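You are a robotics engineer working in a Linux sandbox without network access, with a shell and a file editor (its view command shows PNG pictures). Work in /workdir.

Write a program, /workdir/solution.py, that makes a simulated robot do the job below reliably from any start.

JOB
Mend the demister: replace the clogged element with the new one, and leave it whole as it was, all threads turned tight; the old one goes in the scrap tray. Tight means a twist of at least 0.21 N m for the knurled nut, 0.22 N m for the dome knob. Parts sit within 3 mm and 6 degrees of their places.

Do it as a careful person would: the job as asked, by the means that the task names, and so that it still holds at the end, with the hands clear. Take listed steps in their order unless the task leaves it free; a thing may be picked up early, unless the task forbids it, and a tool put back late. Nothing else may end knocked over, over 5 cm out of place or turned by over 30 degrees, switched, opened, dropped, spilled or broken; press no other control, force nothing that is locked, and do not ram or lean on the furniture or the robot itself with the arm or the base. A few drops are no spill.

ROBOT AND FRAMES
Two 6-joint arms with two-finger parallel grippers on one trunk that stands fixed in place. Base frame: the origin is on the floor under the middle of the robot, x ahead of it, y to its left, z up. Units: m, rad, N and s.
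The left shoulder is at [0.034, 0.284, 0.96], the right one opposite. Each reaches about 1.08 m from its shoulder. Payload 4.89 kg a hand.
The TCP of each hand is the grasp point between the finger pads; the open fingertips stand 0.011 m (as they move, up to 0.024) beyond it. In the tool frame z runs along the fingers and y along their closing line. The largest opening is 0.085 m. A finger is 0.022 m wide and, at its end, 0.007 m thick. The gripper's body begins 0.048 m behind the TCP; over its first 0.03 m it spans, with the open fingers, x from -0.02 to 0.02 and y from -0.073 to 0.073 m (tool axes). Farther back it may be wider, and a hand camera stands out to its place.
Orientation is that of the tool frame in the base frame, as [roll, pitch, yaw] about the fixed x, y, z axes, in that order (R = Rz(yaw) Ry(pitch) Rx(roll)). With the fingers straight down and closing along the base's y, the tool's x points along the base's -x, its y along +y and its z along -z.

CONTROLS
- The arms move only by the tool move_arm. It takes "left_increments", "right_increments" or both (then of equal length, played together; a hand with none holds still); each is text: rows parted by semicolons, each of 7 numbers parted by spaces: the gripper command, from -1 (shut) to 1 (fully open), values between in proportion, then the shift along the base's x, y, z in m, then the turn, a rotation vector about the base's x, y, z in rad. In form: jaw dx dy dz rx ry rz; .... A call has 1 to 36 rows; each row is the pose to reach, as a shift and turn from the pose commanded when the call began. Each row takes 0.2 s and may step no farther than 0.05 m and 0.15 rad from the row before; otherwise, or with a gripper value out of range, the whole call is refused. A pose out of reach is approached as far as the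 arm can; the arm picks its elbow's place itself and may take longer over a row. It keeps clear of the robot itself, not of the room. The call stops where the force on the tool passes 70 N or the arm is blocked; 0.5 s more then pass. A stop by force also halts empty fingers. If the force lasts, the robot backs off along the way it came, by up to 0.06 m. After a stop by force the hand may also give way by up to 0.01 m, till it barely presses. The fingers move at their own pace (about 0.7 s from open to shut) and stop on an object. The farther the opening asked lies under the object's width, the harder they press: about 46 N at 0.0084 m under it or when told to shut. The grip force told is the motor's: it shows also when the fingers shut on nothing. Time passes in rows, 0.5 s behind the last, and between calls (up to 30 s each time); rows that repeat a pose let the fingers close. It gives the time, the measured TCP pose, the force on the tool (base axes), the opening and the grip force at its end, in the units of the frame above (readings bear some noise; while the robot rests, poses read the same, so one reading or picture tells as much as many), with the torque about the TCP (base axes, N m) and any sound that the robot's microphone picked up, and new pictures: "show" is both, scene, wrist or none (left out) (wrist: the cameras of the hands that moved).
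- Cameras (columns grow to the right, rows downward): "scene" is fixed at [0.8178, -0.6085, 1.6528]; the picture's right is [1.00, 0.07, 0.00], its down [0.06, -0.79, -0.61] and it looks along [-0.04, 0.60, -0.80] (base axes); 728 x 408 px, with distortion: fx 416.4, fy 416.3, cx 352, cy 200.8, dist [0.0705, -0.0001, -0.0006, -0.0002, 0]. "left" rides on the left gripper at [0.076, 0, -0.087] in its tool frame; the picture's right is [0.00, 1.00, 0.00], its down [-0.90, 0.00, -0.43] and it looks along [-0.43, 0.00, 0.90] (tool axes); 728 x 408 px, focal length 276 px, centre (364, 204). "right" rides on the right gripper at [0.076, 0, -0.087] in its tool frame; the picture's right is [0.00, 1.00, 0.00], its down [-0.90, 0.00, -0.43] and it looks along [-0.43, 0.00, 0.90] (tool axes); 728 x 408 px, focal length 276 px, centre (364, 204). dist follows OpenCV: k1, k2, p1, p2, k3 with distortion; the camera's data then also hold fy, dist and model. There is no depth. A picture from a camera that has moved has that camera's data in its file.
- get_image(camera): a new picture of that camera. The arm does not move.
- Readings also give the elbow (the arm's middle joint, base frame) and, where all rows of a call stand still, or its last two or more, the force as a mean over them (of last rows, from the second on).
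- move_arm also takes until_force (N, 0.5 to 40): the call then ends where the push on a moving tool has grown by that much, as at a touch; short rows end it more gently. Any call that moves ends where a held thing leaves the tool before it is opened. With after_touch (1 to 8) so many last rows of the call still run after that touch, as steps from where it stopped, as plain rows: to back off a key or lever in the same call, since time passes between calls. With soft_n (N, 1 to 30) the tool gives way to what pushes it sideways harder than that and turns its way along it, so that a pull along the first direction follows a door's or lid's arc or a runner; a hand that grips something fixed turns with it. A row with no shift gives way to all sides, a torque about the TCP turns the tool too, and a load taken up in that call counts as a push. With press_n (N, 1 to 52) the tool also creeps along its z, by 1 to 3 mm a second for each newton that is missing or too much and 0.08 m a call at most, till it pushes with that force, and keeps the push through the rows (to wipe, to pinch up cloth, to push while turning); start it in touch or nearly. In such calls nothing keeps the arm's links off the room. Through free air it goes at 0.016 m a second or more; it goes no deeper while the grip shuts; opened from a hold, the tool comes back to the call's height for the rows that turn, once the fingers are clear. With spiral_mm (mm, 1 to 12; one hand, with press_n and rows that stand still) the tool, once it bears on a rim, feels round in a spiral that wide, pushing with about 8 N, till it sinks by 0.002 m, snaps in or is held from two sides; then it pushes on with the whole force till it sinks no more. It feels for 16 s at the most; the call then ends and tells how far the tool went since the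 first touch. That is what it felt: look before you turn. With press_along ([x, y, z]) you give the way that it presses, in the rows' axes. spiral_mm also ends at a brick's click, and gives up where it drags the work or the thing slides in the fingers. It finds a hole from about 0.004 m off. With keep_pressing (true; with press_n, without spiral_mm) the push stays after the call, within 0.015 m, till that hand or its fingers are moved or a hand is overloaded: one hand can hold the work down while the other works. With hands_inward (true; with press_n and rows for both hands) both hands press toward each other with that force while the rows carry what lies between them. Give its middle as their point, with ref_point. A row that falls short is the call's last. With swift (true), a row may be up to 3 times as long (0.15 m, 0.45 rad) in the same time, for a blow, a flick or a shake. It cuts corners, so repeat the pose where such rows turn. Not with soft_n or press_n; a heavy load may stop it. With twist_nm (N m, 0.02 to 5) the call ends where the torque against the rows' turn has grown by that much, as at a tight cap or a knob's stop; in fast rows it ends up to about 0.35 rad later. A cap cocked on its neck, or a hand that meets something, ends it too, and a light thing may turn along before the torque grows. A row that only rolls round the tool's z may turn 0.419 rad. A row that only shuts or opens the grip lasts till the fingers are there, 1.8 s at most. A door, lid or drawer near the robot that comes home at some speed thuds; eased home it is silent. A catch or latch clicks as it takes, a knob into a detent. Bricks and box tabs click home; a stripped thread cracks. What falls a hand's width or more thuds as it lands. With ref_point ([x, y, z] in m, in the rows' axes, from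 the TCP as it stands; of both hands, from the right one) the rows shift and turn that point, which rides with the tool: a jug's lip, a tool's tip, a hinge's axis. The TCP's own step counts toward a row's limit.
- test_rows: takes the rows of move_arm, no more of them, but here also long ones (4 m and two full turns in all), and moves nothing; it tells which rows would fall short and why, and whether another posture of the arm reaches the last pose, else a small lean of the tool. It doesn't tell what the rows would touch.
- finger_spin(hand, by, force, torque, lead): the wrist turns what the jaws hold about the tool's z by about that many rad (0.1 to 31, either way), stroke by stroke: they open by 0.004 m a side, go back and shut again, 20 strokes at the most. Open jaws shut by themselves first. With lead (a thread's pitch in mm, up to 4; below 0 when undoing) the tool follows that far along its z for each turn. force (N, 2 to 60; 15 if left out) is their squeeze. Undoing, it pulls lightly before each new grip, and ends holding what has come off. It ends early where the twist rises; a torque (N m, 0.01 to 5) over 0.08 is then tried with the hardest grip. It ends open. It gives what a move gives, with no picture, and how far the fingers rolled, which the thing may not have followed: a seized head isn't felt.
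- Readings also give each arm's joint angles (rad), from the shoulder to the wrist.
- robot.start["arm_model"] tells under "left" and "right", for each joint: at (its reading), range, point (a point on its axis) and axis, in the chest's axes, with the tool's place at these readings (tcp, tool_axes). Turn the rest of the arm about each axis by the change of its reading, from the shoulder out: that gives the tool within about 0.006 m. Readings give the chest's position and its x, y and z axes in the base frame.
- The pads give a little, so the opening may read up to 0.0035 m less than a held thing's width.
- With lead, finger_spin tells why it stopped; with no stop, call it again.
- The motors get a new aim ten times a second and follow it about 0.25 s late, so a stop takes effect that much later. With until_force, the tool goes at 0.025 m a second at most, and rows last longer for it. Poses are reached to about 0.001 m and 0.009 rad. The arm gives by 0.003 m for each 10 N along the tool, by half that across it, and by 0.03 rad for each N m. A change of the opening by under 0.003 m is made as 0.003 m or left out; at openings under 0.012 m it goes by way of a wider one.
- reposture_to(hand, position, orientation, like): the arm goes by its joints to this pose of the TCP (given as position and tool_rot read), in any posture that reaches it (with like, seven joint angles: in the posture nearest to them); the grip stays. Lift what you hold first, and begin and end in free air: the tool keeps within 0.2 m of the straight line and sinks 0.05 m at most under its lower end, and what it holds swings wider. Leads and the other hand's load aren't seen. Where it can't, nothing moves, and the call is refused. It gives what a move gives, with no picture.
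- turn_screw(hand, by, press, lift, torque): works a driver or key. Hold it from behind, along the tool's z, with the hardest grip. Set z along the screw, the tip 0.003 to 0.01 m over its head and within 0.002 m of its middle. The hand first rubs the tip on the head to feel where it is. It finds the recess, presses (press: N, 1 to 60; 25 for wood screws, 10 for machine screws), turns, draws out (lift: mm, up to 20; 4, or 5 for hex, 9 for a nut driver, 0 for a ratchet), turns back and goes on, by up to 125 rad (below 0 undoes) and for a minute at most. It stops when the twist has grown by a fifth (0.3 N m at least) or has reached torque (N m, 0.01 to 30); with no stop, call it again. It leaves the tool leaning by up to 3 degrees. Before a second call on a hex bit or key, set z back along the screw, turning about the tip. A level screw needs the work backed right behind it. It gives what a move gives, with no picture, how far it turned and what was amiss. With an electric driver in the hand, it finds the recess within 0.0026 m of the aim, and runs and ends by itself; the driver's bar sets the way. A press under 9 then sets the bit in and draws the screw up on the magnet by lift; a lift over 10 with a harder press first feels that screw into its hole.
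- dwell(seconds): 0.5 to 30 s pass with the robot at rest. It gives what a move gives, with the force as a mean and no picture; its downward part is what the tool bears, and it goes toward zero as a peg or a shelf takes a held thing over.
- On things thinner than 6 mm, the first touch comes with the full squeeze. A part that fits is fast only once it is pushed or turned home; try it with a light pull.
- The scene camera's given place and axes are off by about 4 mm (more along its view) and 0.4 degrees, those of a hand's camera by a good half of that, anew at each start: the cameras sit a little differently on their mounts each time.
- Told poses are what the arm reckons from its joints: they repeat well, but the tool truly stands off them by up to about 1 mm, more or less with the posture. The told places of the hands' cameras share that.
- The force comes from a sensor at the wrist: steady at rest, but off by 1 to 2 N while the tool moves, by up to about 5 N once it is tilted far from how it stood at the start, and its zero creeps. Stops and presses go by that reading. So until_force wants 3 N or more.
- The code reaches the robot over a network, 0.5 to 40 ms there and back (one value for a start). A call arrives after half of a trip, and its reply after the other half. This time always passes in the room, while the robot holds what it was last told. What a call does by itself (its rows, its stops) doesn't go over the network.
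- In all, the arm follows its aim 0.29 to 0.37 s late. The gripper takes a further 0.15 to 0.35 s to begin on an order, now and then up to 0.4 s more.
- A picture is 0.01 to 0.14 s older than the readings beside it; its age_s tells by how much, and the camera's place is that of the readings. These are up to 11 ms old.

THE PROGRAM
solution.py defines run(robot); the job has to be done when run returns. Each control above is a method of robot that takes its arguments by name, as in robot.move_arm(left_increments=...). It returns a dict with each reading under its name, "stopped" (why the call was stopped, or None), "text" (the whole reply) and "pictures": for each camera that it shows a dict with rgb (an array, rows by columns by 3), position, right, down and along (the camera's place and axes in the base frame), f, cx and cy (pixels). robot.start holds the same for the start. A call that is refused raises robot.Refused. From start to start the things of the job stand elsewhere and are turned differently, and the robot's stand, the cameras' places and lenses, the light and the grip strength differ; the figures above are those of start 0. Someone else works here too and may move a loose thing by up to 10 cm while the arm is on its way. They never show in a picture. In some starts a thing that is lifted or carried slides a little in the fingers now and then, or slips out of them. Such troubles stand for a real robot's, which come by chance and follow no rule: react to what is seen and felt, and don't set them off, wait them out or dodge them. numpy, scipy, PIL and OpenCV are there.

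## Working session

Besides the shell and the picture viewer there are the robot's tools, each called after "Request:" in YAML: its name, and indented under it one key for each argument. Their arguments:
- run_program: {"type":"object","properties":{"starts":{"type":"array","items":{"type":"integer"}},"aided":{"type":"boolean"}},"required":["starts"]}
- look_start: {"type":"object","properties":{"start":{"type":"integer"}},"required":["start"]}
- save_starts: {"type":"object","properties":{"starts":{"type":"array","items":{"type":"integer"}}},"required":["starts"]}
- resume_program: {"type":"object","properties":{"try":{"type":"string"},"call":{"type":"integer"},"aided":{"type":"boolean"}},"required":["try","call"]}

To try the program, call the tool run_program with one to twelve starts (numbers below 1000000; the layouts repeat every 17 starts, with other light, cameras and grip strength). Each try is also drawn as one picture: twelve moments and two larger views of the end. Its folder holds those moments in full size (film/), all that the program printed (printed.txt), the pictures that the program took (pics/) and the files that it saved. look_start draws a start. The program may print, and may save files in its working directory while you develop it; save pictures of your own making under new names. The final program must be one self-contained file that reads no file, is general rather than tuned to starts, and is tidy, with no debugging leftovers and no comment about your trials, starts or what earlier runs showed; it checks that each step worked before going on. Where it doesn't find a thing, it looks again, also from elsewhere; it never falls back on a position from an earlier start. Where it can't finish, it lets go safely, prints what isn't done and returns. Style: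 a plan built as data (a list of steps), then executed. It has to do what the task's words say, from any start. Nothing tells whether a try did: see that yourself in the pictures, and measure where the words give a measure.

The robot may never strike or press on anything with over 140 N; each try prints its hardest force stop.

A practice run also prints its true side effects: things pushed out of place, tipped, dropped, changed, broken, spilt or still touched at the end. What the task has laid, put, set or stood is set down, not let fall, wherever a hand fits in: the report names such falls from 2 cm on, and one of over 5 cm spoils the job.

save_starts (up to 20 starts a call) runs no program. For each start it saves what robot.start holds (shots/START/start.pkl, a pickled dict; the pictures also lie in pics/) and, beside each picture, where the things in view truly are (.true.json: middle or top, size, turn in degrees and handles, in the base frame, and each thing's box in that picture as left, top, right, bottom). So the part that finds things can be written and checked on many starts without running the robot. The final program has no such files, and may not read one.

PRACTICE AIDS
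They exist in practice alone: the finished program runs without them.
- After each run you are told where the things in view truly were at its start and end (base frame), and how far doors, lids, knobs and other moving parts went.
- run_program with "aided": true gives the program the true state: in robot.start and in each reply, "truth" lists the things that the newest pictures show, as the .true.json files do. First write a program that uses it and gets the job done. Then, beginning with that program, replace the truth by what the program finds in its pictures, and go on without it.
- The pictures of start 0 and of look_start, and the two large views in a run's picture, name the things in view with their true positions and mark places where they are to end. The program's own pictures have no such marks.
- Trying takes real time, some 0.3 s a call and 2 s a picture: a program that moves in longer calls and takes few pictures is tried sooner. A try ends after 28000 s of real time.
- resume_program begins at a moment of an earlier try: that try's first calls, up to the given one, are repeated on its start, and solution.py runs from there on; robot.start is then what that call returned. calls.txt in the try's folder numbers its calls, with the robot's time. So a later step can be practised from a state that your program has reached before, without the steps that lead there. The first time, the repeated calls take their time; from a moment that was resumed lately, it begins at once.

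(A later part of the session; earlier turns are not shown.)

```bash
cd /workdir; cat src/f_job.py
```

```text
# ---------------------------------------------------------------- what is where

BENCH_GUESS = 0.74
THREAD_TURNS = 6.2
YAWS = np.linspace(-np.pi, np.pi, 48, endpoint=False)


@dataclass
class Part:
    """A loose part: how it is handled, and where it is."""
    name: str
    shape: Shape
    seat: float                 # its foot over the cup's floor, when in place
    grip: float                 # the TCP over its foot, when it is taken upright
    band: float                 # where along its axis it is taken when it is tipped over
    lean: float = 0.0
    pitch: float = 0.0
    leans: tuple = (-0.87, 0.66)    # how far the hand may lean at the bench to turn it up
    place: str = "demister"     # or "bench", "tray", "hand", "lost"
    foot: np.ndarray = None
    axis: np.ndarray = None
    awkward: bool = False       # tipped over or far off: taken with a leaning hand, and set down before use

    @property
    def tipped(self):
        return self.axis[2] < 0.98

    @property
    def waist(self):
        """Where along its axis the fingers close on it."""
        return self.band if self.tipped else self.grip - 0.018

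    @property
    def width(self):
        return 2 * self.shape.radius_at(self.waist)

    @property
    def opening(self):
        return self.width + 0.017

    @property
    def rest(self):
        """Its foot over the cup's floor, when it has only been slipped over the stud."""
        return self.seat + THREAD_TURNS * self.pitch

    def standoff(self, pose):
        """Where the open fingers come from to get about it in this pose."""
        return replace(pose, point=pose.point + 0.05 * (-pose.axes[:, 2] if self.awkward else UP))


class Room:
    """What is known of the bench and the things on it."""

    def __init__(self):
        self.parts = {part.name: part for part in (
            Part("dome knob", KNOB, 0.100, 0.0275, 0.0105, pitch=0.001),
            Part("dome", DOME, 0.0, 0.106, 0.0995),
            Part("knurled nut", NUT, 0.058, 0.0275, 0.0095, pitch=0.00125),
            Part("clamp plate", PLATE, 0.044, 0.0295, 0.0015, leans=(-1.25, 0.66)),
            Part("clogged element", ELEMENT, 0.0, 0.037, 0.022, lean=-0.6),
            Part("new element", ELEMENT, 0.0, 0.037, 0.022, lean=-0.6, place="lost"))}
        self.cup = None             # the middle of the cup's floor, on the stud's axis
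        self.bench = self.tray = self.tray_yaw = None

    def transit(self, part=None):
        """The TCP's height at which the hand, with a part in it, passes over the demister."""
        return self.cup[2] + max(CLOSED.height + 0.04, STUD_TOP + 0.02 + (part.grip if part else 0.0))

    def posts(self, but=None):
        """Upright cylinders (x, y, radius, top) that cover the known things."""
        foot_cup_stud = (0.075, -0.015), (0.05, 0.009), (0.004, STUD_TOP)
        posts = [(*self.cup[:2], r, self.cup[2] + top) for r, top in foot_cup_stud]
        for part in self.parts.values():
            if part.place not in ("hand", "lost") and part is not but:
                posts += [(*(part.foot + z * part.axis)[:2], r, (part.foot + z * part.axis)[2])
                          for r, z in part.shape.profile]
        return np.array(posts)

    def gap_to_posts(self, points):
        return np.min([np.hypot(points[..., 0] - x, points[..., 1] - y) - r for x, y, r, _ in self.posts()], 0)

    def gap_to_tray(self, points):
        """The level distance from points to the tray's wall; below 0 inside the tray."""
        if self.tray is None:
            return np.ones(points.shape[:-1])
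        outside = np.abs((points - self.tray) @ turn(self.tray_yaw * UP))[..., :2] - TRAY_HALF
        return np.linalg.norm(np.maximum(outside, 0.0), axis=-1) + np.minimum(outside.max(-1), 0.0)

    def gap_to_things(self, points):
        return np.minimum(self.gap_to_posts(points), self.gap_to_tray(points))

    def gaps(self, middles, radii, but=None):
        """How far each of some balls keeps from the things on the bench."""
        posts = self.posts(but)
        beside = np.linalg.norm(middles[:, None, :2] - posts[:, :2], axis=-1) - posts[:, 2]
        beside = np.column_stack([beside, np.abs(self.gap_to_tray(middles) + 0.003) - 0.004])
        above = middles[:, 2:] - np.r_[posts[:, 3], self.bench.middle[2] + TRAY_RIM]
        gap = np.hypot(np.maximum(beside, 0), np.maximum(above, 0)) + np.minimum(np.maximum(beside, above), 0)
        to_tall = self.bench.lookup(self.bench.tall_gap, middles) + 0.25 * (middles[:, 2] - self.bench.middle[2])
        return np.minimum(gap.min(1), to_tall) - radii

    def vacant_spots(self, part, near, span, step):
        """Spots of the bench about a point where a part may have come to rest."""
        spots = grid_about(at_height(near, self.bench.middle[2]), span, step)
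        free = self.gap_to_posts(spots) > min(part.shape.radius, part.shape.height) - 0.025
        free &= np.abs(self.gap_to_tray(spots) + 0.003) > 0.012
        return spots[free & self.bench.lookup(self.bench.top, spots) & (apart(spots, near) < span)]

    def resting_places(self, part, near, span, step):
        """The ways in which a part may rest about a point, on the stud or the bench: an axis and many feet for each."""
        ways = [(self.vacant_spots(part, near, span, step), (0, *part.shape.tilts))]
        if apart(near, self.cup) < 0.04:
            ways[:0] = [(grid_about(self.cup + height * UP, 0.016, 0.002), tilts)
                        for height, tilts in ((part.rest, (0, 12, 28)), (part.seat, (45,)))]
        return [(axis, spots - part.shape.base(axis)) for spots, tilts in ways for axis in tilted(*tilts) if len(spots)]

    def parking_spots(self, part, shoulder):
        """Bare spots near the demister, well inside the bench's edges and clear of everything; the best first."""
        cells = self.bench.cells
        room = np.minimum(self.bench.distance_to(~self.bench.bare) - 0.015, self.gap_to_things(cells))
        room = np.minimum(room - part.shape.radius, 0.045 + 0.2 * part.shape.height)
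        inland, stretch = np.minimum(self.bench.distance_to(~self.bench.top), 0.18), apart(cells, shoulder)
        merit = room + 0.16 * inland - 0.05 * apart(cells, self.cup) - 0.3 * np.maximum(stretch - 0.78, 0.0)
        merit[(room < 0.012) | (stretch > 0.85)] = -np.inf
        while merit.max() > -np.inf:
            spot = cells[np.unravel_index(merit.argmax(), merit.shape)]
            yield spot
            merit[apart(cells, spot) < 0.04] = -np.inf


# ---------------------------------------------------------------- the job

class Job:
    def __init__(self, robot):
        self.robot = robot
        self.arm = Arm(robot, "right")
        self.room = Room()
        self.mount = np.zeros(6)    # of the hand's camera
        self.views = []             # of the untouched bench
        self.hold = None            # the held part's foot and axis in the tool's frame

    # ------------------------------------------------------------ moving

    def clear_left_arm(self):
        left = Arm(self.robot, "left")
        home = left.shoulder + 0.37 * unit(flat(left.point - left.shoulder)) + 0.24 * UP
        left.move(replace(left.pose, point=home))

    def vantage(self, point, roll=0.0):
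        """A high pose from which the hand's camera overlooks a place."""
        outward = flat(point - self.arm.shoulder)
        distance = np.clip(np.linalg.norm(outward) - 0.08, 0.5, 0.78)
        return self.arm.upright(at_height(self.arm.shoulder + distance * unit(outward), BENCH_GUESS + 0.36), roll)

    def clearance(self, pose):
        return self.room.gaps(*self.arm.balls(pose, self.arm.width)).min()

    def travel(self, goal, part=None):
        """Up, across and down to a pose. Where the turn has no reach or room on the way, turn nearer the robot."""
        arm, height = self.arm, self.room.transit(part)
        if apart(goal.point, arm.aim_point) < 0.012 and len(arm.way(arm.pose, goal, 1.0)) == 1:
            return arm.move(goal)
        route = [arm.pose.at_least(height), goal.at_least(height)]
        way = arm.way(*route)
        if not arm.reaches(*way) or min(map(self.clearance, way)) < min(0.0, *map(self.clearance, route)) - 0.015:
            near = at_height(self.vantage(self.room.cup).point, height + 0.03)
            route[1:1] = [arm.upright(near, np.clip(arm.posture(pose).roll, -2.7, 2.7)) for pose in route]
        arm.move(*route, goal)

    def roomiest(self, poses, part, roll, drawback=lambda pose: 0.0):
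        """Of some poses at a part, one with room for the hand, the wrist toward the robot, and about this roll."""
        arm = self.arm
        poses = [pose for pose in poses if arm.reaches(pose, pose.at_least(self.room.transit(part)))
                 and arm.posture(pose).forearm[2] > self.room.bench.middle[2] + 0.085]
        if not poses:
            raise Trouble(f"the {part.name} is out of reach")

        def cost(pose):
            crowding = np.sum(np.maximum(0.03 - self.room.gaps(*arm.balls(pose, part.opening), part), 0.0) ** 2)
            outward = -pose.axes[:, 2] @ unit(flat(pose.point - arm.shoulder))
            return crowding + 6e-4 * outward + 3e-5 * abs(arm.posture(pose).roll - roll) + drawback(pose)
        return min(poses, key=cost)

    # ------------------------------------------------------------ looking

    def look(self, camera="right"):
        picture = self.robot.get_image(camera=camera)["pictures"][camera]
        if camera == "scene":
            return View(picture)
        return View(picture, self.mount, (self.arm.point, self.arm.axes, self.arm.width))

    def other_views(self, point):
        """Views of a place: from where the hand is, then from several poses high above it."""
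        yield self.look()
        for roll in (0.0, 1.4, -1.4, 2.6):
            self.travel(self.vantage(point, roll))
            yield self.look()

    def close_views(self, point):
        """Views of a place from three sides, from as near as there is room for."""
        arm, views = self.arm, []
        over, back = at_height(point, self.room.transit()), unit(flat(arm.shoulder - point))
        for roll in sorted((-2.1, 0.0, 2.1), reverse=bool(arm.roll_angle > 0)):
            poses = [arm.upright(over + distance * back, roll) for distance in np.arange(0.0, 0.19, 0.03)]
            poses = [pose for pose in poses if arm.reaches(pose) and self.clearance(pose) > 0]
            self.travel(poses[0] if poses else self.vantage(point, roll))
            views.append(self.look())
        return views

    def find_demister(self):
        """Spot the dome from afar, and make sure of it from above."""
        def views():
            yield self.look("scene")
            yield self.look()
            for bearing in (0.4, 0.0, 0.8, -0.4):
                self.arm.move(self.vantage(self.arm.shoulder + 0.7 * heading(bearing)))
                yield self.look()

        reach = grid_about(at_height(self.arm.shoulder + 0.65 * heading(0.4), BENCH_GUESS + CUP_FLOOR), 0.45, 0.004)
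        for view in views():
            foot, merit = best_place(CLOSED, view, reach)
            if merit > 0.5:
                self.arm.move(self.vantage(foot))
                self.views = [self.look()]
                foot, merit = best_place(CLOSED, self.views[0], grid_about(foot, 0.08, 0.002))
                if merit > 0.6:
                    self.room.cup = fit(CLOSED, self.views, foot, shifts=np.diag([0.01, 0.01, 0.004])).foot
                    return
        raise Trouble("the demister was not found")

    def measure_demister(self):
        """Look at the demister from all sides; that gives its axis and the camera's true mount."""
        arm, room = self.arm, self.room
        for _ in range(2):
            over, views = room.cup + (CLOSED.height + 0.042) * UP, []
            back = over - 0.04 * unit(flat(over - arm.shoulder))
            for point, roll, lean in ((back, 0.0, 0.6), (over, 0.0, 0.0), (over, -2.1, 0.0), (over, 2.1, 0.0),
                                      (back, 2.6, -0.6)):
                arm.move(replace(arm.upright(point, roll), lean=lean))
                views.append(self.look())
            found = fit(CLOSED, views, room.cup, shifts=np.eye(3) * 0.01, mount_spread=[0.003] * 3 + [0.005] * 3,
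                        reaches=(24, 20, 16, 14, 12, 10, 8, 6, 4, 3, 2, 2, 1.5, 1.5))
            room.cup, self.mount = found.foot, found.mount
            if found.support > 0.65:
                break
        else:
            raise Trouble("the demister could not be measured")
        self.views[0].set_mount(found.mount)
        self.views += views
        room.bench = Bench(room.cup - CUP_FLOOR * UP)
        for part in room.parts.values():
            part.foot, part.axis = room.cup + part.seat * UP, UP

    def find_new_element(self):
        part = self.room.parts["new element"]
        spots = self.room.vacant_spots(part, self.room.cup, 0.4, 0.002)
        for view in chain(self.views, self.other_views(self.room.cup)):
            foot, merit = best_place(part.shape, view, spots)
            if merit > 0.62:
                part.foot, part.place = foot, "bench"
                return
        raise Trouble("the new element was not found")

    def seek_tray(self, near, span, views):
        more = self.other_views(near)
        while True:
            middle, yaw, merit = find_tray(views, near, span)
            if merit > 0.7:
                self.room.tray, self.room.tray_yaw = middle, yaw
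                return
            views = [views[-1], next(more, None)]
            if views[-1] is None:
                raise Trouble("the scrap tray was not found")

    def chart_bench(self):
        room = self.room
        self.seek_tray(room.bench.middle, 0.36, [self.views[0], self.views[-1]])
        room.bench.chart(self.views, room.gap_to_things(room.bench.cells) < 0.012)

    def seek(self, part):
        """Search for a part about its last place, and look closely at whatever may be it."""
        part.place = "lost"
        ways = self.room.resting_places(part, part.foot, 0.33, 0.003)
        for view in self.other_views(part.foot):
            best, spot = 0.5, None
            for axis, feet in ways:
                foot, merit = best_place(part.shape, view, feet, axis)
                if merit > best:
                    best, spot = merit, foot + part.shape.base(axis)
                if best > 0.65:
                    break
            if spot is not None:
                if self.inspect(part, spot):
                    return
                ways = [(axis, feet[apart(feet + part.shape.base(axis), spot) > 0.02]) for axis, feet in ways]
        raise Trouble(f"the {part.name} was not found")

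    def inspect(self, part, spot):
        """Look closely at a spot. Tells whether the part rests there, in whatever way."""
        part.place = "lost"
        views = self.close_views(spot)
        guesses = [(*max((best_place(part.shape, view, feet, axis) for view in views), key=lambda p: p[1]), axis)
< truncated lines 305-382 >
...ghting_lean(part.axis @ pose.axes)
            return 0.002 * abs(lean - np.clip(lean, *part.leans)) + 0.0002 * abs(lean)
        return self.roomiest(poses, part, self.arm.roll_angle, tilt_left)

    def reach_for(self, part, roll):
        """Bring the open fingers about a part, looking on the way. Tells whether they got there."""
        arm, pose = self.arm, self.choose_grip(part, roll)
        arm.opening = part.opening
        self.travel(part.standoff(pose).at_least(self.room.transit()))
        for last in (False, True):
            goal = pose if last else part.standoff(pose)
            touched = np.linalg.norm(goal.point - arm.aim_point) > 0.001 and arm.feel(goal, 5.0)
            if touched or not (self.sight(part) or part.place == "demister"):
                arm.move(part.standoff(arm.pose))
                self.seek(part)
                return False
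            if part.pitch and part.place == "demister" and not part.tipped:
                part.foot = at_height(self.room.cup, part.foot[2])
            pose = self.gripping(part, pose.yaw, pose.lean)
        if apart(pose.point, arm.point) > 0.0008:
            arm.move(pose)
        return True

    def grasp(self, part):
        """Shut the fingers on a part. Tells whether they have it."""
        if not self.arm.shut(part.width):
            self.arm.open(part.opening)
            return False
        self.hold = (part.foot - self.arm.point) @ self.arm.axes * [1, 0, 1], part.axis @ self.arm.axes
        part.place = "hand"
        return True

    def underside(self, part):
        """The height of the held part's lowest point."""
        axes = self.arm.axes
        return (self.arm.point + axes @ self.hold[0] + part.shape.base(axes @ self.hold[1]))[2]

    def take(self, part, roll):
        """Pick a part up, if there is room with the last joint at this angle, and lift it to be carried."""
        arm, room = self.arm, self.room
        if part.place == "lost":
            self.seek(part)
        if not any(self.reach_for(part, roll) and self.grasp(part) for _ in range(4)):
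            raise Trouble(f"the {part.name} could not be gripped")
        on_stud = apart(part.foot, room.cup) < 0.04
        if on_stud and part.pitch and not part.tipped:
            self.unscrew(part)
        top = arm.pose.at_least(room.transit(part))
        if not on_stud:
            arm.move(top, step=0.025)
        elif arm.feel(top, 15.0):
            raise Trouble(f"the {part.name} is stuck on the stud")
        self.check_hold(part)
        lack = room.cup[2] + STUD_TOP + 0.012 - self.underside(part)
        if lack > 0:
            arm.move(arm.pose.raised(lack))

    # ------------------------------------------------------------ putting

    def holding(self, part, spot, yaw):
        """The pose that rests the held part on a spot: as near upright as the hand can turn it, or on its side."""
        foot, axis = self.hold
        lean = righting_lean(axis)
        if abs(lean - part.lean) < 0.025:
            lean = part.lean
        if abs(lean - np.clip(lean, *part.leans)) > 0.5 and 90 in part.shape.tilts:
            lean -= np.sign(lean) * np.pi / 2
        pose = Pose(spot, yaw, np.clip(lean, *part.leans))
        return replace(pose, point=spot - pose.axes @ foot - part.shape.base(pose.axes @ axis))

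    def resting(self, part, spot):
        return self.roomiest([self.holding(part, spot, yaw) for yaw in YAWS], part, self.arm.roll_angle)

    def roll_at(self, part, place):
        """The last joint's angle at which a part is best put in a place."""
        room, arm = self.room, self.arm
        if part.pitch:
            return -arm.ROLL_END
        spots = {"bench": room.parking_spots(part, arm.shoulder), "tray": [room.tray], "demister": [room.cup]}
        for spot in spots[place]:
            with suppress(Trouble):
                poses = [Pose(spot + part.grip * UP, yaw, part.lean) for yaw in YAWS]
                return arm.posture(self.roomiest(poses, part, arm.roll_angle)).roll
        return arm.roll_angle

    def has_room(self, part, spot):
        """Whether the hand can rest the held part on a spot without touching anything else."""
        with suppress(Trouble):
            return self.room.gaps(*self.arm.balls(self.resting(part, spot), part.opening)).min() > 0.003
        return False

    def carry(self, part, spot):
        """Bring the held part over a spot. Gives the yaw to lower it with, and a view from there."""
        pose = self.resting(part, spot)
        self.travel(pose.at_least(self.arm.aim_point[2]), part)
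        return pose.yaw, self.check_hold(part)

    def release(self, part, place, spot):
        """Let go, draw the hand up, and see that the part stands where it was put."""
        self.arm.open(part.opening)
        self.arm.move(self.arm.pose.raised(0.05))
        in_doubt = part.tipped
        part.foot, part.axis = spot, UP
        seen = (not in_doubt and self.sight(part)) or self.inspect(part, spot)
        astray = np.linalg.norm(part.foot - spot) > {"demister": 0.003, "tray": 0.025}.get(place, np.inf)
        if not seen or astray or part.tipped:
            raise Setback("does not stand where it was put")
        part.place = place

    def set_down(self, part, place, spot, yaw):
        """Lower the held part onto a spot and let go. Tells whether the way down was free."""
        arm = self.arm
        self.travel(self.holding(part, spot + 0.025 * UP, yaw), part)
        self.check_hold(part)
        touched = arm.feel(self.holding(part, spot - 0.012 * UP, yaw))
        if not touched or min(self.underside(part), arm.pose.fingertips(arm.width)) > spot[2] + 0.006:
            arm.move(arm.pose.at_least(self.room.transit(part)))
            return False
        self.release(part, place, spot)
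        return True

    def park(self, part):
        bench = self.room.bench
        for spot in self.room.parking_spots(part, self.arm.shoulder):
            if self.has_room(part, spot):
                yaw, view = self.carry(part, spot)
                if bench.looks_free(view, spot, part.shape.radius + 0.012) and self.set_down(part, "bench", spot, yaw):
                    return
                bench.bare &= apart(bench.cells, spot) > part.shape.radius
        raise Trouble(f"there is no room to set the {part.name} down")

    def scrap(self, part):
        room = self.room
        for _ in range(4):
            aim = room.tray
            yaw, view = self.carry(part, aim + TRAY_FLOOR * UP)
            if not shows_tray(view, room.tray, room.tray_yaw):
                self.travel(self.vantage(aim, np.copysign(1.4, self.arm.roll_angle)), part)
                self.seek_tray(aim, 0.14, [self.look()])
            if apart(room.tray, aim) < 0.012 and self.set_down(part, "tray", room.tray + TRAY_FLOOR * UP, yaw):
                return
        raise Trouble(f"the {part.name} could not be set in the tray")

    def lower_on_stud(self, part):
        """Slip the held part over the stud, down to its seat or to the start of its thread."""
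        arm, cup = self.arm, self.room.cup
        rest, over = cup[2] + part.rest, cup + (STUD_TOP + 0.01) * UP
        if part.pitch:
            yaw = arm.upright(over, -arm.ROLL_END).yaw
            self.travel(self.holding(part, over + 0.01 * UP, yaw), part)
        else:
            yaw = self.carry(part, at_height(cup, rest))[0]
        for width_mm in (4, 6, 8):
            arm.move(self.holding(part, over, yaw))
            self.check_hold(part)
            arm.move(self.holding(part, over, yaw))
            for _ in range(2):
                arm.feel(arm.pose.raised(rest - 0.008 - self.underside(part)))
                if self.underside(part) > rest + 0.003:
                    arm.spiral(width_mm)
                if self.underside(part) < rest + 0.003:
                    return
            arm.feel(arm.pose.raised(over[2] - self.underside(part)), 15.0)
        self.park(part)
        raise Setback("does not go down the stud")

    def mount_part(self, part):
        self.lower_on_stud(part)
        if part.pitch:
            self.start_thread(part)
            self.run_down(part)
            self.tighten(part)
        self.release(part, "demister", self.room.cup + part.seat * UP)

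    # ------------------------------------------------------------ threads

    def centre_on_grip(self):
        """A grip on a part that is on its thread draws the hand onto the stud's axis; note where that is."""
        line = unit(flat(self.arm.axes[:, 1]))
        self.room.cup = self.room.cup + np.clip((self.arm.point - self.room.cup) @ line, -0.002, 0.002) * line

    def regrip(self, part, roll):
        """Take a new grip on a part that is on the stud, with the last joint at this angle."""
        arm = self.arm
        part.place, part.foot = "demister", at_height(self.room.cup, part.foot[2])
        arm.open(part.width + 0.010)
        arm.move(arm.upright(part.foot + part.grip * UP, arm.roll_angle))
        arm.roll(roll)
        if not self.grasp(part):
            part.place = "lost"
            raise Setback("is not between the fingers")

    def stroke(self, part, to, **options):
        """Turn a part along its thread, and keep count of its height. Tells whether the twist stopped it."""
        self.centre_on_grip()
        angle = self.arm.roll_angle
        stopped = self.arm.roll(to, part.pitch, **options)
        part.foot = part.foot - part.pitch * (self.arm.roll_angle - angle) / (2 * np.pi) * UP
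        return stopped

    def unscrew(self, part):
        """Undo a part stroke by stroke, till it follows a light pull."""
        arm = self.arm
        for stroke in range(11):
            gap = arm.point[2] - part.foot[2]
            self.stroke(part, -arm.ROLL_END, rate=0.4 if stroke else 0.1, pull=0.0025)
            if arm.point[2] - part.foot[2] > gap + 0.0015:
                return
            self.regrip(part, arm.ROLL_END)
        raise Trouble(f"the {part.name} does not come off")

    def start_thread(self, part):
        """Turn the part under a light push till it resists a light pull."""
        arm = self.arm
        part.foot = self.room.cup + part.rest * UP
        if apart(arm.point, part.foot) > 0.0012 or abs(arm.pose.lean) > 0.02:
            self.regrip(part, -arm.ROLL_END)
        for _ in range(3):
            arm.roll(arm.ROLL_END, rate=0.3, press_n=5, twist_nm=0.15)
            before = arm.point[2]
            arm.play([(0.004 * UP, STILL)] * 3)
            if arm.point[2] - before < 0.0012:
                part.foot = part.foot - part.pitch * (arm.roll_angle + arm.ROLL_END) / (2 * np.pi) * UP
                return
            arm.roll(-arm.ROLL_END)
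            arm.feel(arm.pose.raised(-0.008))
        part.place = "demister"
        raise Setback("does not catch its thread")

    def run_down(self, part):
        """Screw a started part down in long strokes, till it is near its seat."""
        stops = 0
        while part.foot[2] > self.room.cup[2] + part.seat + 1.2 * part.pitch:
            self.regrip(part, -self.arm.ROLL_END)
            stops += bool(self.stroke(part, self.arm.ROLL_END, twist_nm=0.12))
            if stops == 2:
                part.place = "demister"
                raise Setback("binds on its thread")
        self.regrip(part, -1.0)

    def tighten(self, part):
        """Turn a part onto its seat and tight. The pads may slip short of the highest torque; the lowest will do."""
        if not any(self.arm.spin(10.0, 0.12, part.pitch) for _ in range(4)):
            raise Trouble(f"the {part.name} does not come to its seat")
        if not any(self.arm.spin(1.2, torque, part.pitch) for torque in (0.36, 0.33, 0.30, 0.27)):
            raise Trouble(f"the {part.name} does not tighten")

    # ------------------------------------------------------------ whole steps

    def transfer(self, name, place):
        """Take a part and put it somewhere. If it gets away, find it, stand it up if need be, and go on."""
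        part = self.room.parts[name]
        put = {"bench": self.park, "tray": self.scrap, "demister": self.mount_part}[place]
        for _ in range(8):
            try:
                self.take(part, self.roll_at(part, place))
                if not part.awkward:
                    return put(part)
                self.park(part)
            except Setback as setback:
                print(f"The {name} {setback}; fetching it again.")
                if part.place == "hand":
                    part.place, part.foot = "lost", self.arm.point
                self.arm.open(part.opening)
        raise Trouble(f"the {name} keeps getting away")

    def stand_clear(self):
        self.travel(self.vantage(self.room.cup))

    def let_go(self):
        """Set down what is held, on the bench or else right where it is, and draw the hand up."""
        arm = self.arm
        held = next((part for part in self.room.parts.values() if part.place == "hand"), None)
        with suppress(Trouble, self.robot.Refused):
            if arm.held_width and self.underside(held) > self.room.cup[2] + STUD_TOP:
                self.park(held)
        with suppress(Trouble, self.robot.Refused):
            if arm.held_width:
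                arm.feel(arm.pose.raised(self.room.bench.middle[2] - 0.01 - self.underside(held)))
        with suppress(Trouble, self.robot.Refused):
            arm.open(min(arm.width + 0.016, arm.OPEN))
            arm.move(arm.pose.at_least(BENCH_GUESS + 0.22))


PLAN = [
    ("draw the left arm back", Job.clear_left_arm),
    ("find the demister", Job.find_demister),
    ("measure the demister", Job.measure_demister),
    ("find the new element", Job.find_new_element),
    ("find the scrap tray and free room", Job.chart_bench),
    ("unscrew the dome knob", Job.transfer, "dome knob", "bench"),
    ("lift the dome off", Job.transfer, "dome", "bench"),
    ("unscrew the knurled nut", Job.transfer, "knurled nut", "bench"),
    ("lift the clamp plate off", Job.transfer, "clamp plate", "bench"),
    ("put the clogged element in the scrap tray", Job.transfer, "clogged element", "tray"),
    ("fit the new element", Job.transfer, "new element", "demister"),
    ("fit the clamp plate", Job.transfer, "clamp plate", "demister"),
    ("screw the knurled nut tight", Job.transfer, "knurled nut", "demister"),
    ("fit the dome", Job.transfer, "dome", "demister"),
    ("screw the dome knob tight", Job.transfer, "dome knob", "demister"),
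    ("stand clear", Job.stand_clear),
]


def run(robot):
    job = Job(robot)
    for number, (title, action, *arguments) in enumerate(PLAN):
        try:
            action(job, *arguments)
        except Exception as trouble:    # whatever it is, the hand has to let go
            job.let_go()
            print(f"Stopped: {trouble}. Not done: " + "; ".join(step[0] for step in PLAN[number:]) + ".")
            return
        print(f"Done: {title}.")
```

View /workdir/pics/ends.png

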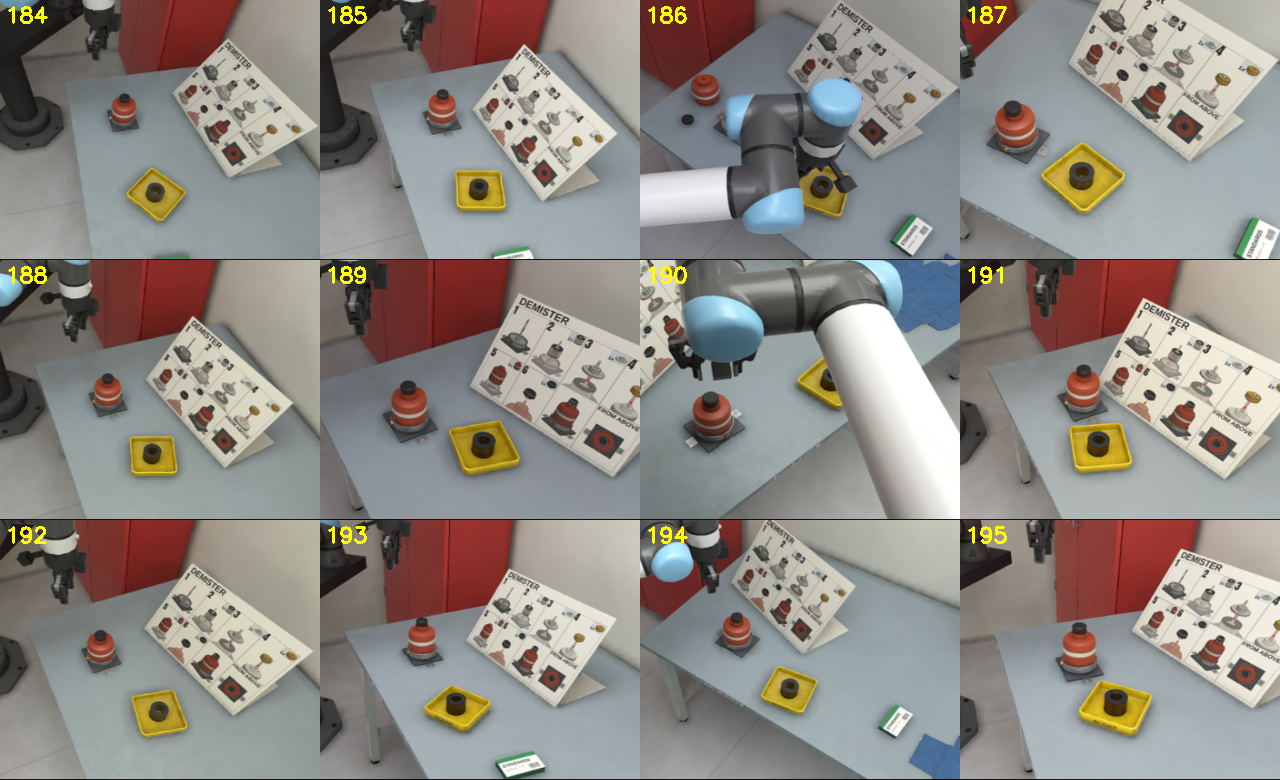

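```bash
cd /workdir; sed -n 298,386p src/f_job.py; cat src/e_arm.py
```

```text
        raise Trouble(f"the {part.name} was not found")

    def inspect(self, part, spot):
        """Look closely at a spot. Tells whether the part rests there, in whatever way."""
        part.place = "lost"
        views = self.close_views(spot)
        guesses = [(*max((best_place(part.shape, view, feet, axis) for view in views), key=lambda p: p[1]), axis)
                   for axis, feet in self.room.resting_places(part, spot, 0.02, 0.002)]
        least = max([0.4] + [0.7 * merit for _, merit, _ in guesses])
        fits = [fit(part.shape, views, foot, axis, shifts=np.diag([0.003, 0.003, 0.001]),
                    turns=np.diag([0.03, 0.03, 0.2]), reaches=(6, 4, 3, 2, 1.5, 1.5))
                for foot, merit, axis in guesses if merit > least]
        found = max(fits, key=lambda f: f.evidence, default=None)
        if found is None or found.support < 0.62:
            return False
        part.foot, part.axis = found.foot, found.axis
        middle = found.foot + found.axis * part.shape.height / 2
        if not part.tipped:
            part.foot, part.axis = middle - UP * part.shape.height / 2, UP
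        part.place = "demister" if apart(middle, self.room.cup) < 0.03 else "bench"
        return True

    def sight(self, part):
        """Measure a part that rests about where it is thought to. Tells whether it is there."""
        view = self.look()
        foot, merit = best_place(part.shape, view, grid_about(part.foot, 0.012, 0.001), part.axis)
        guess, needed = (foot, 0.55) if merit > 0.45 else (part.foot, 0.7)
        found = fit(part.shape, [view], guess, part.axis, shifts=np.eye(3)[:2] * 0.003)
        if found.support > needed:
            part.foot = found.foot
        return found.support > needed

    def check_hold(self, part):
        """Measure how the held part sits in the fingers. Gives the view, less what the part covers."""
        view, tcp, axes = self.look(), self.arm.point, self.arm.axes
        x, y, z = axes.T
        foot, axis = tcp + axes @ self.hold[0], axes @ self.hold[1]

        def refined(foot, axis, spread=0.05):
            return fit(part.shape, [view], foot, axis, shifts=(0.002 * x, 0.0005 * y, 0.002 * z), turns=(spread * y,))

        def better(old, new):
            return new if new.support > old.support + 0.08 else old

        found = better(refined(foot, axis, 0.002), refined(foot, axis))
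        if found.support < 0.7:
            slides = np.array([a * x + b * z for a in np.arange(-0.012, 0.0121, 0.001)
                               for b in np.arange(-0.012, 0.0201, 0.002)])
            middle = foot + 0.8 * part.shape.height * axis
            for turned in (turn(tilt * y) @ axis for tilt in np.arange(-0.6, 0.61, 0.15)):
                guess, merit = best_place(part.shape, view, middle - 0.8 * part.shape.height * turned + slides, turned)
                if merit > 0.3:
                    found = better(found, refined(guess, turned))
        if found.support > 0.45:
            self.hold = (found.foot - tcp) @ axes, found.axis @ axes
        view.blocked |= view.silhouette(circles(part.shape.profile, found.foot, found.axis, 16))
        return view

    # ------------------------------------------------------------ taking

    def gripping(self, part, yaw, lean):
        """The pose in which the fingers shut on a part."""
        pose, tip = Pose(part.foot + part.grip * UP, yaw, lean), tip_reach(part.width)
        if not part.awkward:
            return pose
        lowest = self.room.bench.middle[2] + 0.003 if part.tipped else pose.point[2] - tip
        pose = replace(pose, point=part.foot + part.waist * part.axis - (tip - PAD / 2) * pose.axes[:, 2])
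        return pose.raised(max(lowest - pose.fingertips(part.width), 0.0))

    def choose_grip(self, part, roll):
        """The pose for taking a part. One that is tipped over is taken so that the hand can turn it up far."""
        part.awkward = part.tipped
        if not part.tipped:
            if part.pitch and part.place == "demister":
                return self.arm.upright(part.foot + part.grip * UP, np.pi / 2 - self.arm.ROLL_END)
            with suppress(Trouble):
                return self.roomiest([self.gripping(part, yaw, part.lean) for yaw in YAWS], part, roll)
            part.awkward = True
        toward = np.arctan2(part.axis[1], part.axis[0])
        yaws = YAWS if not part.tipped or part.axis[2] < -0.95 else (toward, toward + np.pi)
        poses = [self.gripping(part, yaw, lean) for yaw in yaws for lean in np.linspace(*part.leans, 8)]
        poses = [pose for pose in poses if self.arm.reaches(part.standoff(pose).at_least(self.room.transit()))]

        def tilt_left(pose):
            lean = righting_lean(part.axis @ pose.axes)
            return 0.002 * abs(lean - np.clip(lean, *part.leans)) + 0.0002 * abs(lean)
        return self.roomiest(poses, part, self.arm.roll_angle, tilt_left)

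    def reach_for(self, part, roll):


# ---------------------------------------------------------------- the arm

PAD = 0.022                     # a finger's width
GIVE = np.array([0.00015, 0.00015, 0.0003])     # the arm's give for each N, with the fingers down


@dataclass(frozen=True)
class Pose:
    """A hand's pose with the closing line level. It leans about that line: below 0, its camera goes up."""
    point: np.ndarray
    yaw: float
    lean: float = 0.0

    @property
    def axes(self):
        return turn(self.yaw * UP) @ turn([0.0, -self.lean, 0.0]) @ np.diag([-1.0, 1.0, -1.0])

    def raised(self, by):
        return replace(self, point=self.point + by * UP)

    def at_least(self, z):
        return self.raised(max(z - self.point[2], 0.0))

    def fingertips(self, width):
        """The height of the fingers' lowest corner at this opening."""
        return self.point[2] - tip_reach(width) * np.cos(self.lean) - PAD / 2 * abs(np.sin(self.lean))


def righting_lean(axis):
    """The lean at which the hand holds upright what has this axis in the tool's frame."""
    return np.arctan2(-axis[0], -axis[2])


class Posture(NamedTuple):
    """How the arm stands for a pose."""
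    bearing: float          # of the plane in which it bends
    spare: float            # the reach that is left
    roll: float             # the last joint's angle
    forearm: np.ndarray     # where the forearm meets the wrist


class Arm:
    """One arm: its readings, its reach, and its moves. It keeps count of the pose last commanded."""
    OPEN = 0.085
    ROLL_END = 2.9

    def __init__(self, robot, side):
        self.robot, self.side, self.reading = robot, side, robot.start
        self.opening, self.held_width = self.OPEN, None
        self.aim_point, self.aim_axes = self.point, self.axes
        model = robot.start["arm_model"][side]
        points, axes = np.array(model["point"]), np.array(model["axis"])
        self.shoulder = robot.start["chest position"] + points[0]
        self.length = np.linalg.norm(np.cross(np.diff(points[2:5], axis=0), axes[1]), axis=1).sum()
        self.offset = (points[5] - points[0]) @ axes[1]
        self.wrist = abs((points[6] - points[5]) @ axes[5])
        self.hand = (model["tcp"] - points[5]) @ axes[6]

    def read(self, name):
        return np.array(self.reading[f"{self.side}_{name}"], float)

    @property
    def point(self):
        return self.read("position")

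    @property
    def axes(self):
        return Rotation.from_euler("xyz", self.read("tool_rot")).as_matrix()

    @property
    def width(self):
        return float(self.read("gripper_width"))

    @property
    def force(self):
        return self.read("wrist_force")

    @property
    def roll_angle(self):
        return self.read("joint angles")[6]

    @property
    def pose(self):
        """The commanded pose."""
        _, y, z = self.aim_axes.T
        yaw = np.arctan2(-y[0], y[1])
        return Pose(self.aim_point, yaw, np.arctan2(z @ heading(yaw), -z[2]))

    def posture(self, pose):
        x, _, z = pose.axes.T
        wrist = pose.point - self.hand * z - self.shoulder
        bearing = np.arctan2(wrist[1], wrist[0]) - np.arcsin(self.offset / np.hypot(wrist[0], wrist[1]))
        bend = unit(np.cross(z, heading(bearing + np.pi / 2)))
        forearm = wrist - self.wrist * bend
        spare = self.length - np.hypot(forearm @ heading(bearing), forearm[2])
        return Posture(bearing, spare, np.arctan2(np.cross(x, bend) @ z, -bend @ x), self.shoulder + forearm)

    def upright(self, point, roll=0.0):
        """The pose with the fingers straight down and the last joint at this angle."""
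        return Pose(point, self.posture(Pose(point, 0.0)).bearing - roll)

    def reaches(self, *poses):
        return all(p.spare > 0.012 and abs(p.roll) < self.ROLL_END + 0.05 for p in map(self.posture, poses))

    def balls(self, pose, width):
        """Middles and radii of balls that cover the hand, at this opening, and the wrist."""
        half, tip, posture = width / 2, tip_reach(width), self.posture(pose)
        finger = [(0, half + 0.003, tip - 0.01, 0.011), (0, half + 0.008, tip - 0.03, 0.015),
                  (0, half + 0.018, -0.04, 0.02), (0, 0.05, -0.065, 0.023)]
        body = [(0, 0, -0.078, 0.032), (0, 0, -0.11, 0.042), (0, 0, -0.15, 0.045), (0, 0, -0.19, 0.048),
                (0, 0, -0.24, 0.065), (0.076, 0, -0.1, 0.03)]
        hand = np.array(body + finger + [(x, -y, z, r) for x, y, z, r in finger])
        housings = posture.forearm - np.outer([0.0, self.offset], heading(posture.bearing + np.pi / 2))
        return np.vstack([pose.point + hand[:, :3] @ pose.axes.T, housings]), np.r_[hand[:, 3], 0.06, 0.06]

    def way(self, start, goal, step=0.04):
        """The poses of the rows from start to goal, turning the way that the last joint allows."""
        bearings = [self.posture(pose).bearing for pose in (start, goal)]
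        swing = wrapped(goal.yaw - bearings[1]) - wrapped(start.yaw - bearings[0]) + bearings[1] - bearings[0]
        shift, tip = goal.point - start.point, goal.lean - start.lean
        count = int(max(np.linalg.norm(shift) / step, np.hypot(swing, tip) / 0.125)) + 1
        return [Pose(start.point + s * shift, start.yaw + s * swing, start.lean + s * tip)
                for s in np.arange(1, count + 1) / count]

    def play(self, rows, **options):
        """Run rows of (shift, turn). Tells why they were stopped, if they were."""
        jaw = np.clip(2 * self.opening / self.OPEN - 1, -1, 1)
        text = "; ".join(" ".join(f"{v:.5f}" for v in (jaw, *shift, *spin)) for shift, spin in rows)
        self.reading = self.robot.move_arm(**{self.side + "_increments": text}, **options)
        stopped, short = self.reading["stopped"], "out of reach" in self.reading["text"]
        shift, spin = rows[-1]
        if "press_n" in options:
            self.aim_point, self.aim_axes = self.point - GIVE * self.force, self.axes
        elif stopped and "on the row's line" in self.reading["text"]:
            along = unit(shift)
            self.aim_point = self.aim_point + ((self.point - self.aim_point) @ along) * along
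        elif stopped or short:
            self.aim_point, self.aim_axes = self.point, self.axes
        else:
            self.aim_point, self.aim_axes = self.aim_point + shift, turn(spin) @ self.aim_axes
        if self.held_width and (self.width < self.held_width - 0.008 or "left the tool" in (stopped or "")):
            self.held_width = None
            raise Setback("slipped out of the fingers")
        if short:
            raise Trouble("a pose was out of reach")
        return stopped

    def follow(self, poses, **options):
        for first in range(0, len(poses), 22):
            rows = [(pose.point - self.aim_point, rotvec_of(pose.axes @ self.aim_axes.T))
                    for pose in poses[first:first + 22]]
            if self.play(rows, **options):
                return True
        return False

    def move(self, *goals, step=0.04):
        """Go through free air by way of these poses."""
        poses = [self.pose]
        for goal in goals:
            poses += self.way(poses[-1], goal, step)
        if self.follow(poses[1:] + poses[-1:]):
            raise Trouble("the hand was stopped on its way")
        if self.recount():
            self.follow(poses[-1:] * 2)

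    def recount(self):
        """With no load on the hand, it stands at the commanded pose. Tells whether the count was off."""
        off = np.linalg.norm(self.point - self.aim_point) > 0.0012
        if off:
            self.aim_point = self.point
        return off

    def feel(self, goal, force=4.0):
        """Go slowly toward a pose, till a touch. Tells whether there was one."""
        return self.follow(self.way(self.pose, goal, 0.006), until_force=force)

    def spiral(self, width_mm):
        """Feel round for the hole under the held part, push it down, and give way to what side load is left."""
        self.play([(STILL, STILL)] * 2, press_n=8, spiral_mm=width_mm, press_along=[0, 0, -1])
        self.play([(GIVE * flat(self.force), STILL)] * 2)

    def roll(self, to, pitch=0.0, rate=0.4, pull=0.0, **options):
        """Roll the tool till the last joint is at this angle, following a thread; then draw it back by `pull`."""
        angle, z = to - self.roll_angle, self.aim_axes[:, 2]
        count = int(abs(angle) / rate) + 1
        rows = [(z * pitch * a / (2 * np.pi), z * a) for a in angle * np.arange(1, count + 1) / count]
        last = rows[-1][0] - pull * z, rows[-1][1]
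        return self.play(rows + [last] * (2 if pull else 0), **options)

    def open(self, width=OPEN):
        self.opening, self.held_width = width, None
        self.play([(STILL, STILL)])
        self.recount()

    def shut(self, width):
        """Shut the fingers. Tells whether they hold something of this width."""
        self.opening = 0.0
        self.play([(STILL, STILL)])
        self.held_width = width if abs(self.width - width) < 0.004 else None
        return self.held_width is not None

    def spin(self, by, torque, pitch):
        """Screw on in the wrist's own short strokes, and end open. Tells whether the torque was reached."""
        self.reading = self.robot.finger_spin(hand=self.side, by=by, torque=torque, lead=1000 * pitch)
        self.aim_point, self.aim_axes, self.held_width = self.point, self.axes, None
        self.opening = self.width
        return "torque asked for" in (self.reading["stopped"] or "")
```

```bash
cd /workdir; ls runs/028_start186 runs/028_start186/pics | head -150; cat runs/028_start186/printed.txt; wc -l runs/028_start186/calls.txt; tail -90 runs/028_start186/calls.txt | cut -c1-220
```

```text
runs/028_start186:
calls.txt
film
film.png
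pics
printed.txt
solution.py

runs/028_start186/pics:
000_left.json
000_left.png
000_right.json
000_right.png
000_scene.json
000_scene.png
002_scene.json
002_scene.png
004_right.json
004_right.png
007_right.json
007_right.png
009_right.json
009_right.png
012_right.json
012_right.png
016_right.json
016_right.png
019_right.json
019_right.png
023_right.json
023_right.png
026_right.json
026_right.png
086_right.json
086_right.png
089_right.json
089_right.png
091_right.json
091_right.png
095_right.json
095_right.png
099_right.json
099_right.png
101_right.json
101_right.png
106_right.json
106_right.png
108_right.json
108_right.png
110_right.json
110_right.png
115_right.json
115_right.png
118_right.json
118_right.png
120_right.json
120_right.png
174_right.json
174_right.png
176_right.json
176_right.png
178_right.json
178_right.png
182_right.json
182_right.png
185_right.json
185_right.png
188_right.json
188_right.png
191_right.json
191_right.png
193_right.json
193_right.png
195_right.json
195_right.png
199_right.json
199_right.png
204_right.json
204_right.png
206_right.json
206_right.png
212_right.json
212_right.png
214_right.json
214_right.png
216_right.json
216_right.png
220_right.json
220_right.png
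224_right.json
224_right.png
226_right.json
226_right.png
229_right.json
229_right.png
231_right.json
231_right.png
233_right.json
233_right.png
242_right.json
242_right.png
245_right.json
245_right.png
247_right.json
247_right.png
250_right.json
250_right.png
253_right.json
253_right.png
255_right.json
255_right.png
260_right.json
260_right.png
266_right.json
266_right.png
268_right.json
268_right.png
272_right.json
272_right.png
274_right.json
274_right.png
276_right.json
276_right.png
278_right.json
278_right.png
282_right.json
282_right.png
284_right.json
284_right.png
286_right.json
286_right.png
289_right.json
289_right.png
291_right.json
291_right.png
294_right.json
294_right.png
296_right.json
296_right.png
298_right.json
298_right.png
300_right.json
300_right.png
302_right.json
302_right.png
307_right.json
307_right.png
309_right.json
309_right.png
311_right.json
Done: draw the left arm back.
Done: find the demister.
Done: measure the demister.
Done: find the new element.
Done: find the scrap tray and free room.
Done: unscrew the dome knob.
Done: lift the dome off.
Done: unscrew the knurled nut.
Done: lift the clamp plate off.
Done: put the clogged element in the scrap tray.
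Done: fit the new element.
Done: fit the clamp plate.
The knurled nut slipped out of the fingers; fetching it again.
The knurled nut is not between the fingers; fetching it again.
Stopped: the knurled nut was not found. Not done: screw the knurled nut tight; fit the dome; screw the dome knob tight; stand clear.
341 runs/028_start186/calls.txt
252 500.2 s move_arm
253 500.3 s get_image
254 506.3 s move_arm
255 506.3 s get_image
256 511.3 s move_arm
257 511.3 s get_image
258 516.1 s move_arm
259 516.1 s get_image
260 520.8 s move_arm
261 520.9 s get_image
262 529.4 s move_arm
263 530.5 s move_arm
264 536.0 s move_arm
265 536.0 s get_image
266 538.8 s move_arm
267 538.8 s get_image
268 540.3 s move_arm
269 540.3 s get_image
270 549.4 s move_arm
271 550.3 s move_arm
272 550.3 s get_image
273 555.0 s move_arm
274 555.1 s get_image
275 559.8 s move_arm
276 559.8 s get_image
277 565.8 s move_arm
278 565.9 s get_image
279 570.8 s move_arm
280 570.9 s get_image
281 575.6 s move_arm
282 575.6 s get_image
283 580.4 s move_arm
284 580.4 s get_image
285 587.9 s move_arm
286 591.4 s move_arm
287 596.6 s move_arm
288 596.7 s get_image
289 599.5 s move_arm
290 599.5 s get_image
291 600.7 s move_arm
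292 602.8 s move_arm
293 605.1 s move_arm
294 605.1 s get_image
295 607.9 s move_arm
296 609.0 s move_arm
297 609.0 s get_image
298 610.2 s move_arm
299 613.4 s move_arm
300 614.7 s move_arm
301 615.8 s move_arm
302 616.7 s move_arm
303 618.0 s move_arm
304 619.2 s move_arm
305 620.1 s move_arm
306 620.2 s get_image
307 629.5 s move_arm
308 629.5 s get_image
309 634.2 s move_arm
310 634.3 s get_image
311 639.0 s move_arm
312 639.0 s get_image
313 645.1 s move_arm
314 645.1 s get_image
315 649.9 s move_arm
316 649.9 s get_image
317 654.7 s move_arm
318 654.7 s get_image
319 659.4 s move_arm
320 659.5 s get_image
321 672.5 s move_arm
322 672.5 s get_image
323 678.0 s move_arm
324 678.0 s get_image
325 682.8 s move_arm
326 682.8 s get_image
327 687.5 s move_arm
328 687.6 s get_image
329 693.1 s move_arm
330 693.1 s get_image
331 703.8 s move_arm
332 707.3 s move_arm
333 707.3 s get_image
334 712.7 s move_arm
335 712.7 s get_image
336 717.5 s move_arm
337 717.5 s get_image
338 722.3 s move_arm
339 722.3 s get_image
340 726.0 s move_arm
341 727.1 s move_arm
```

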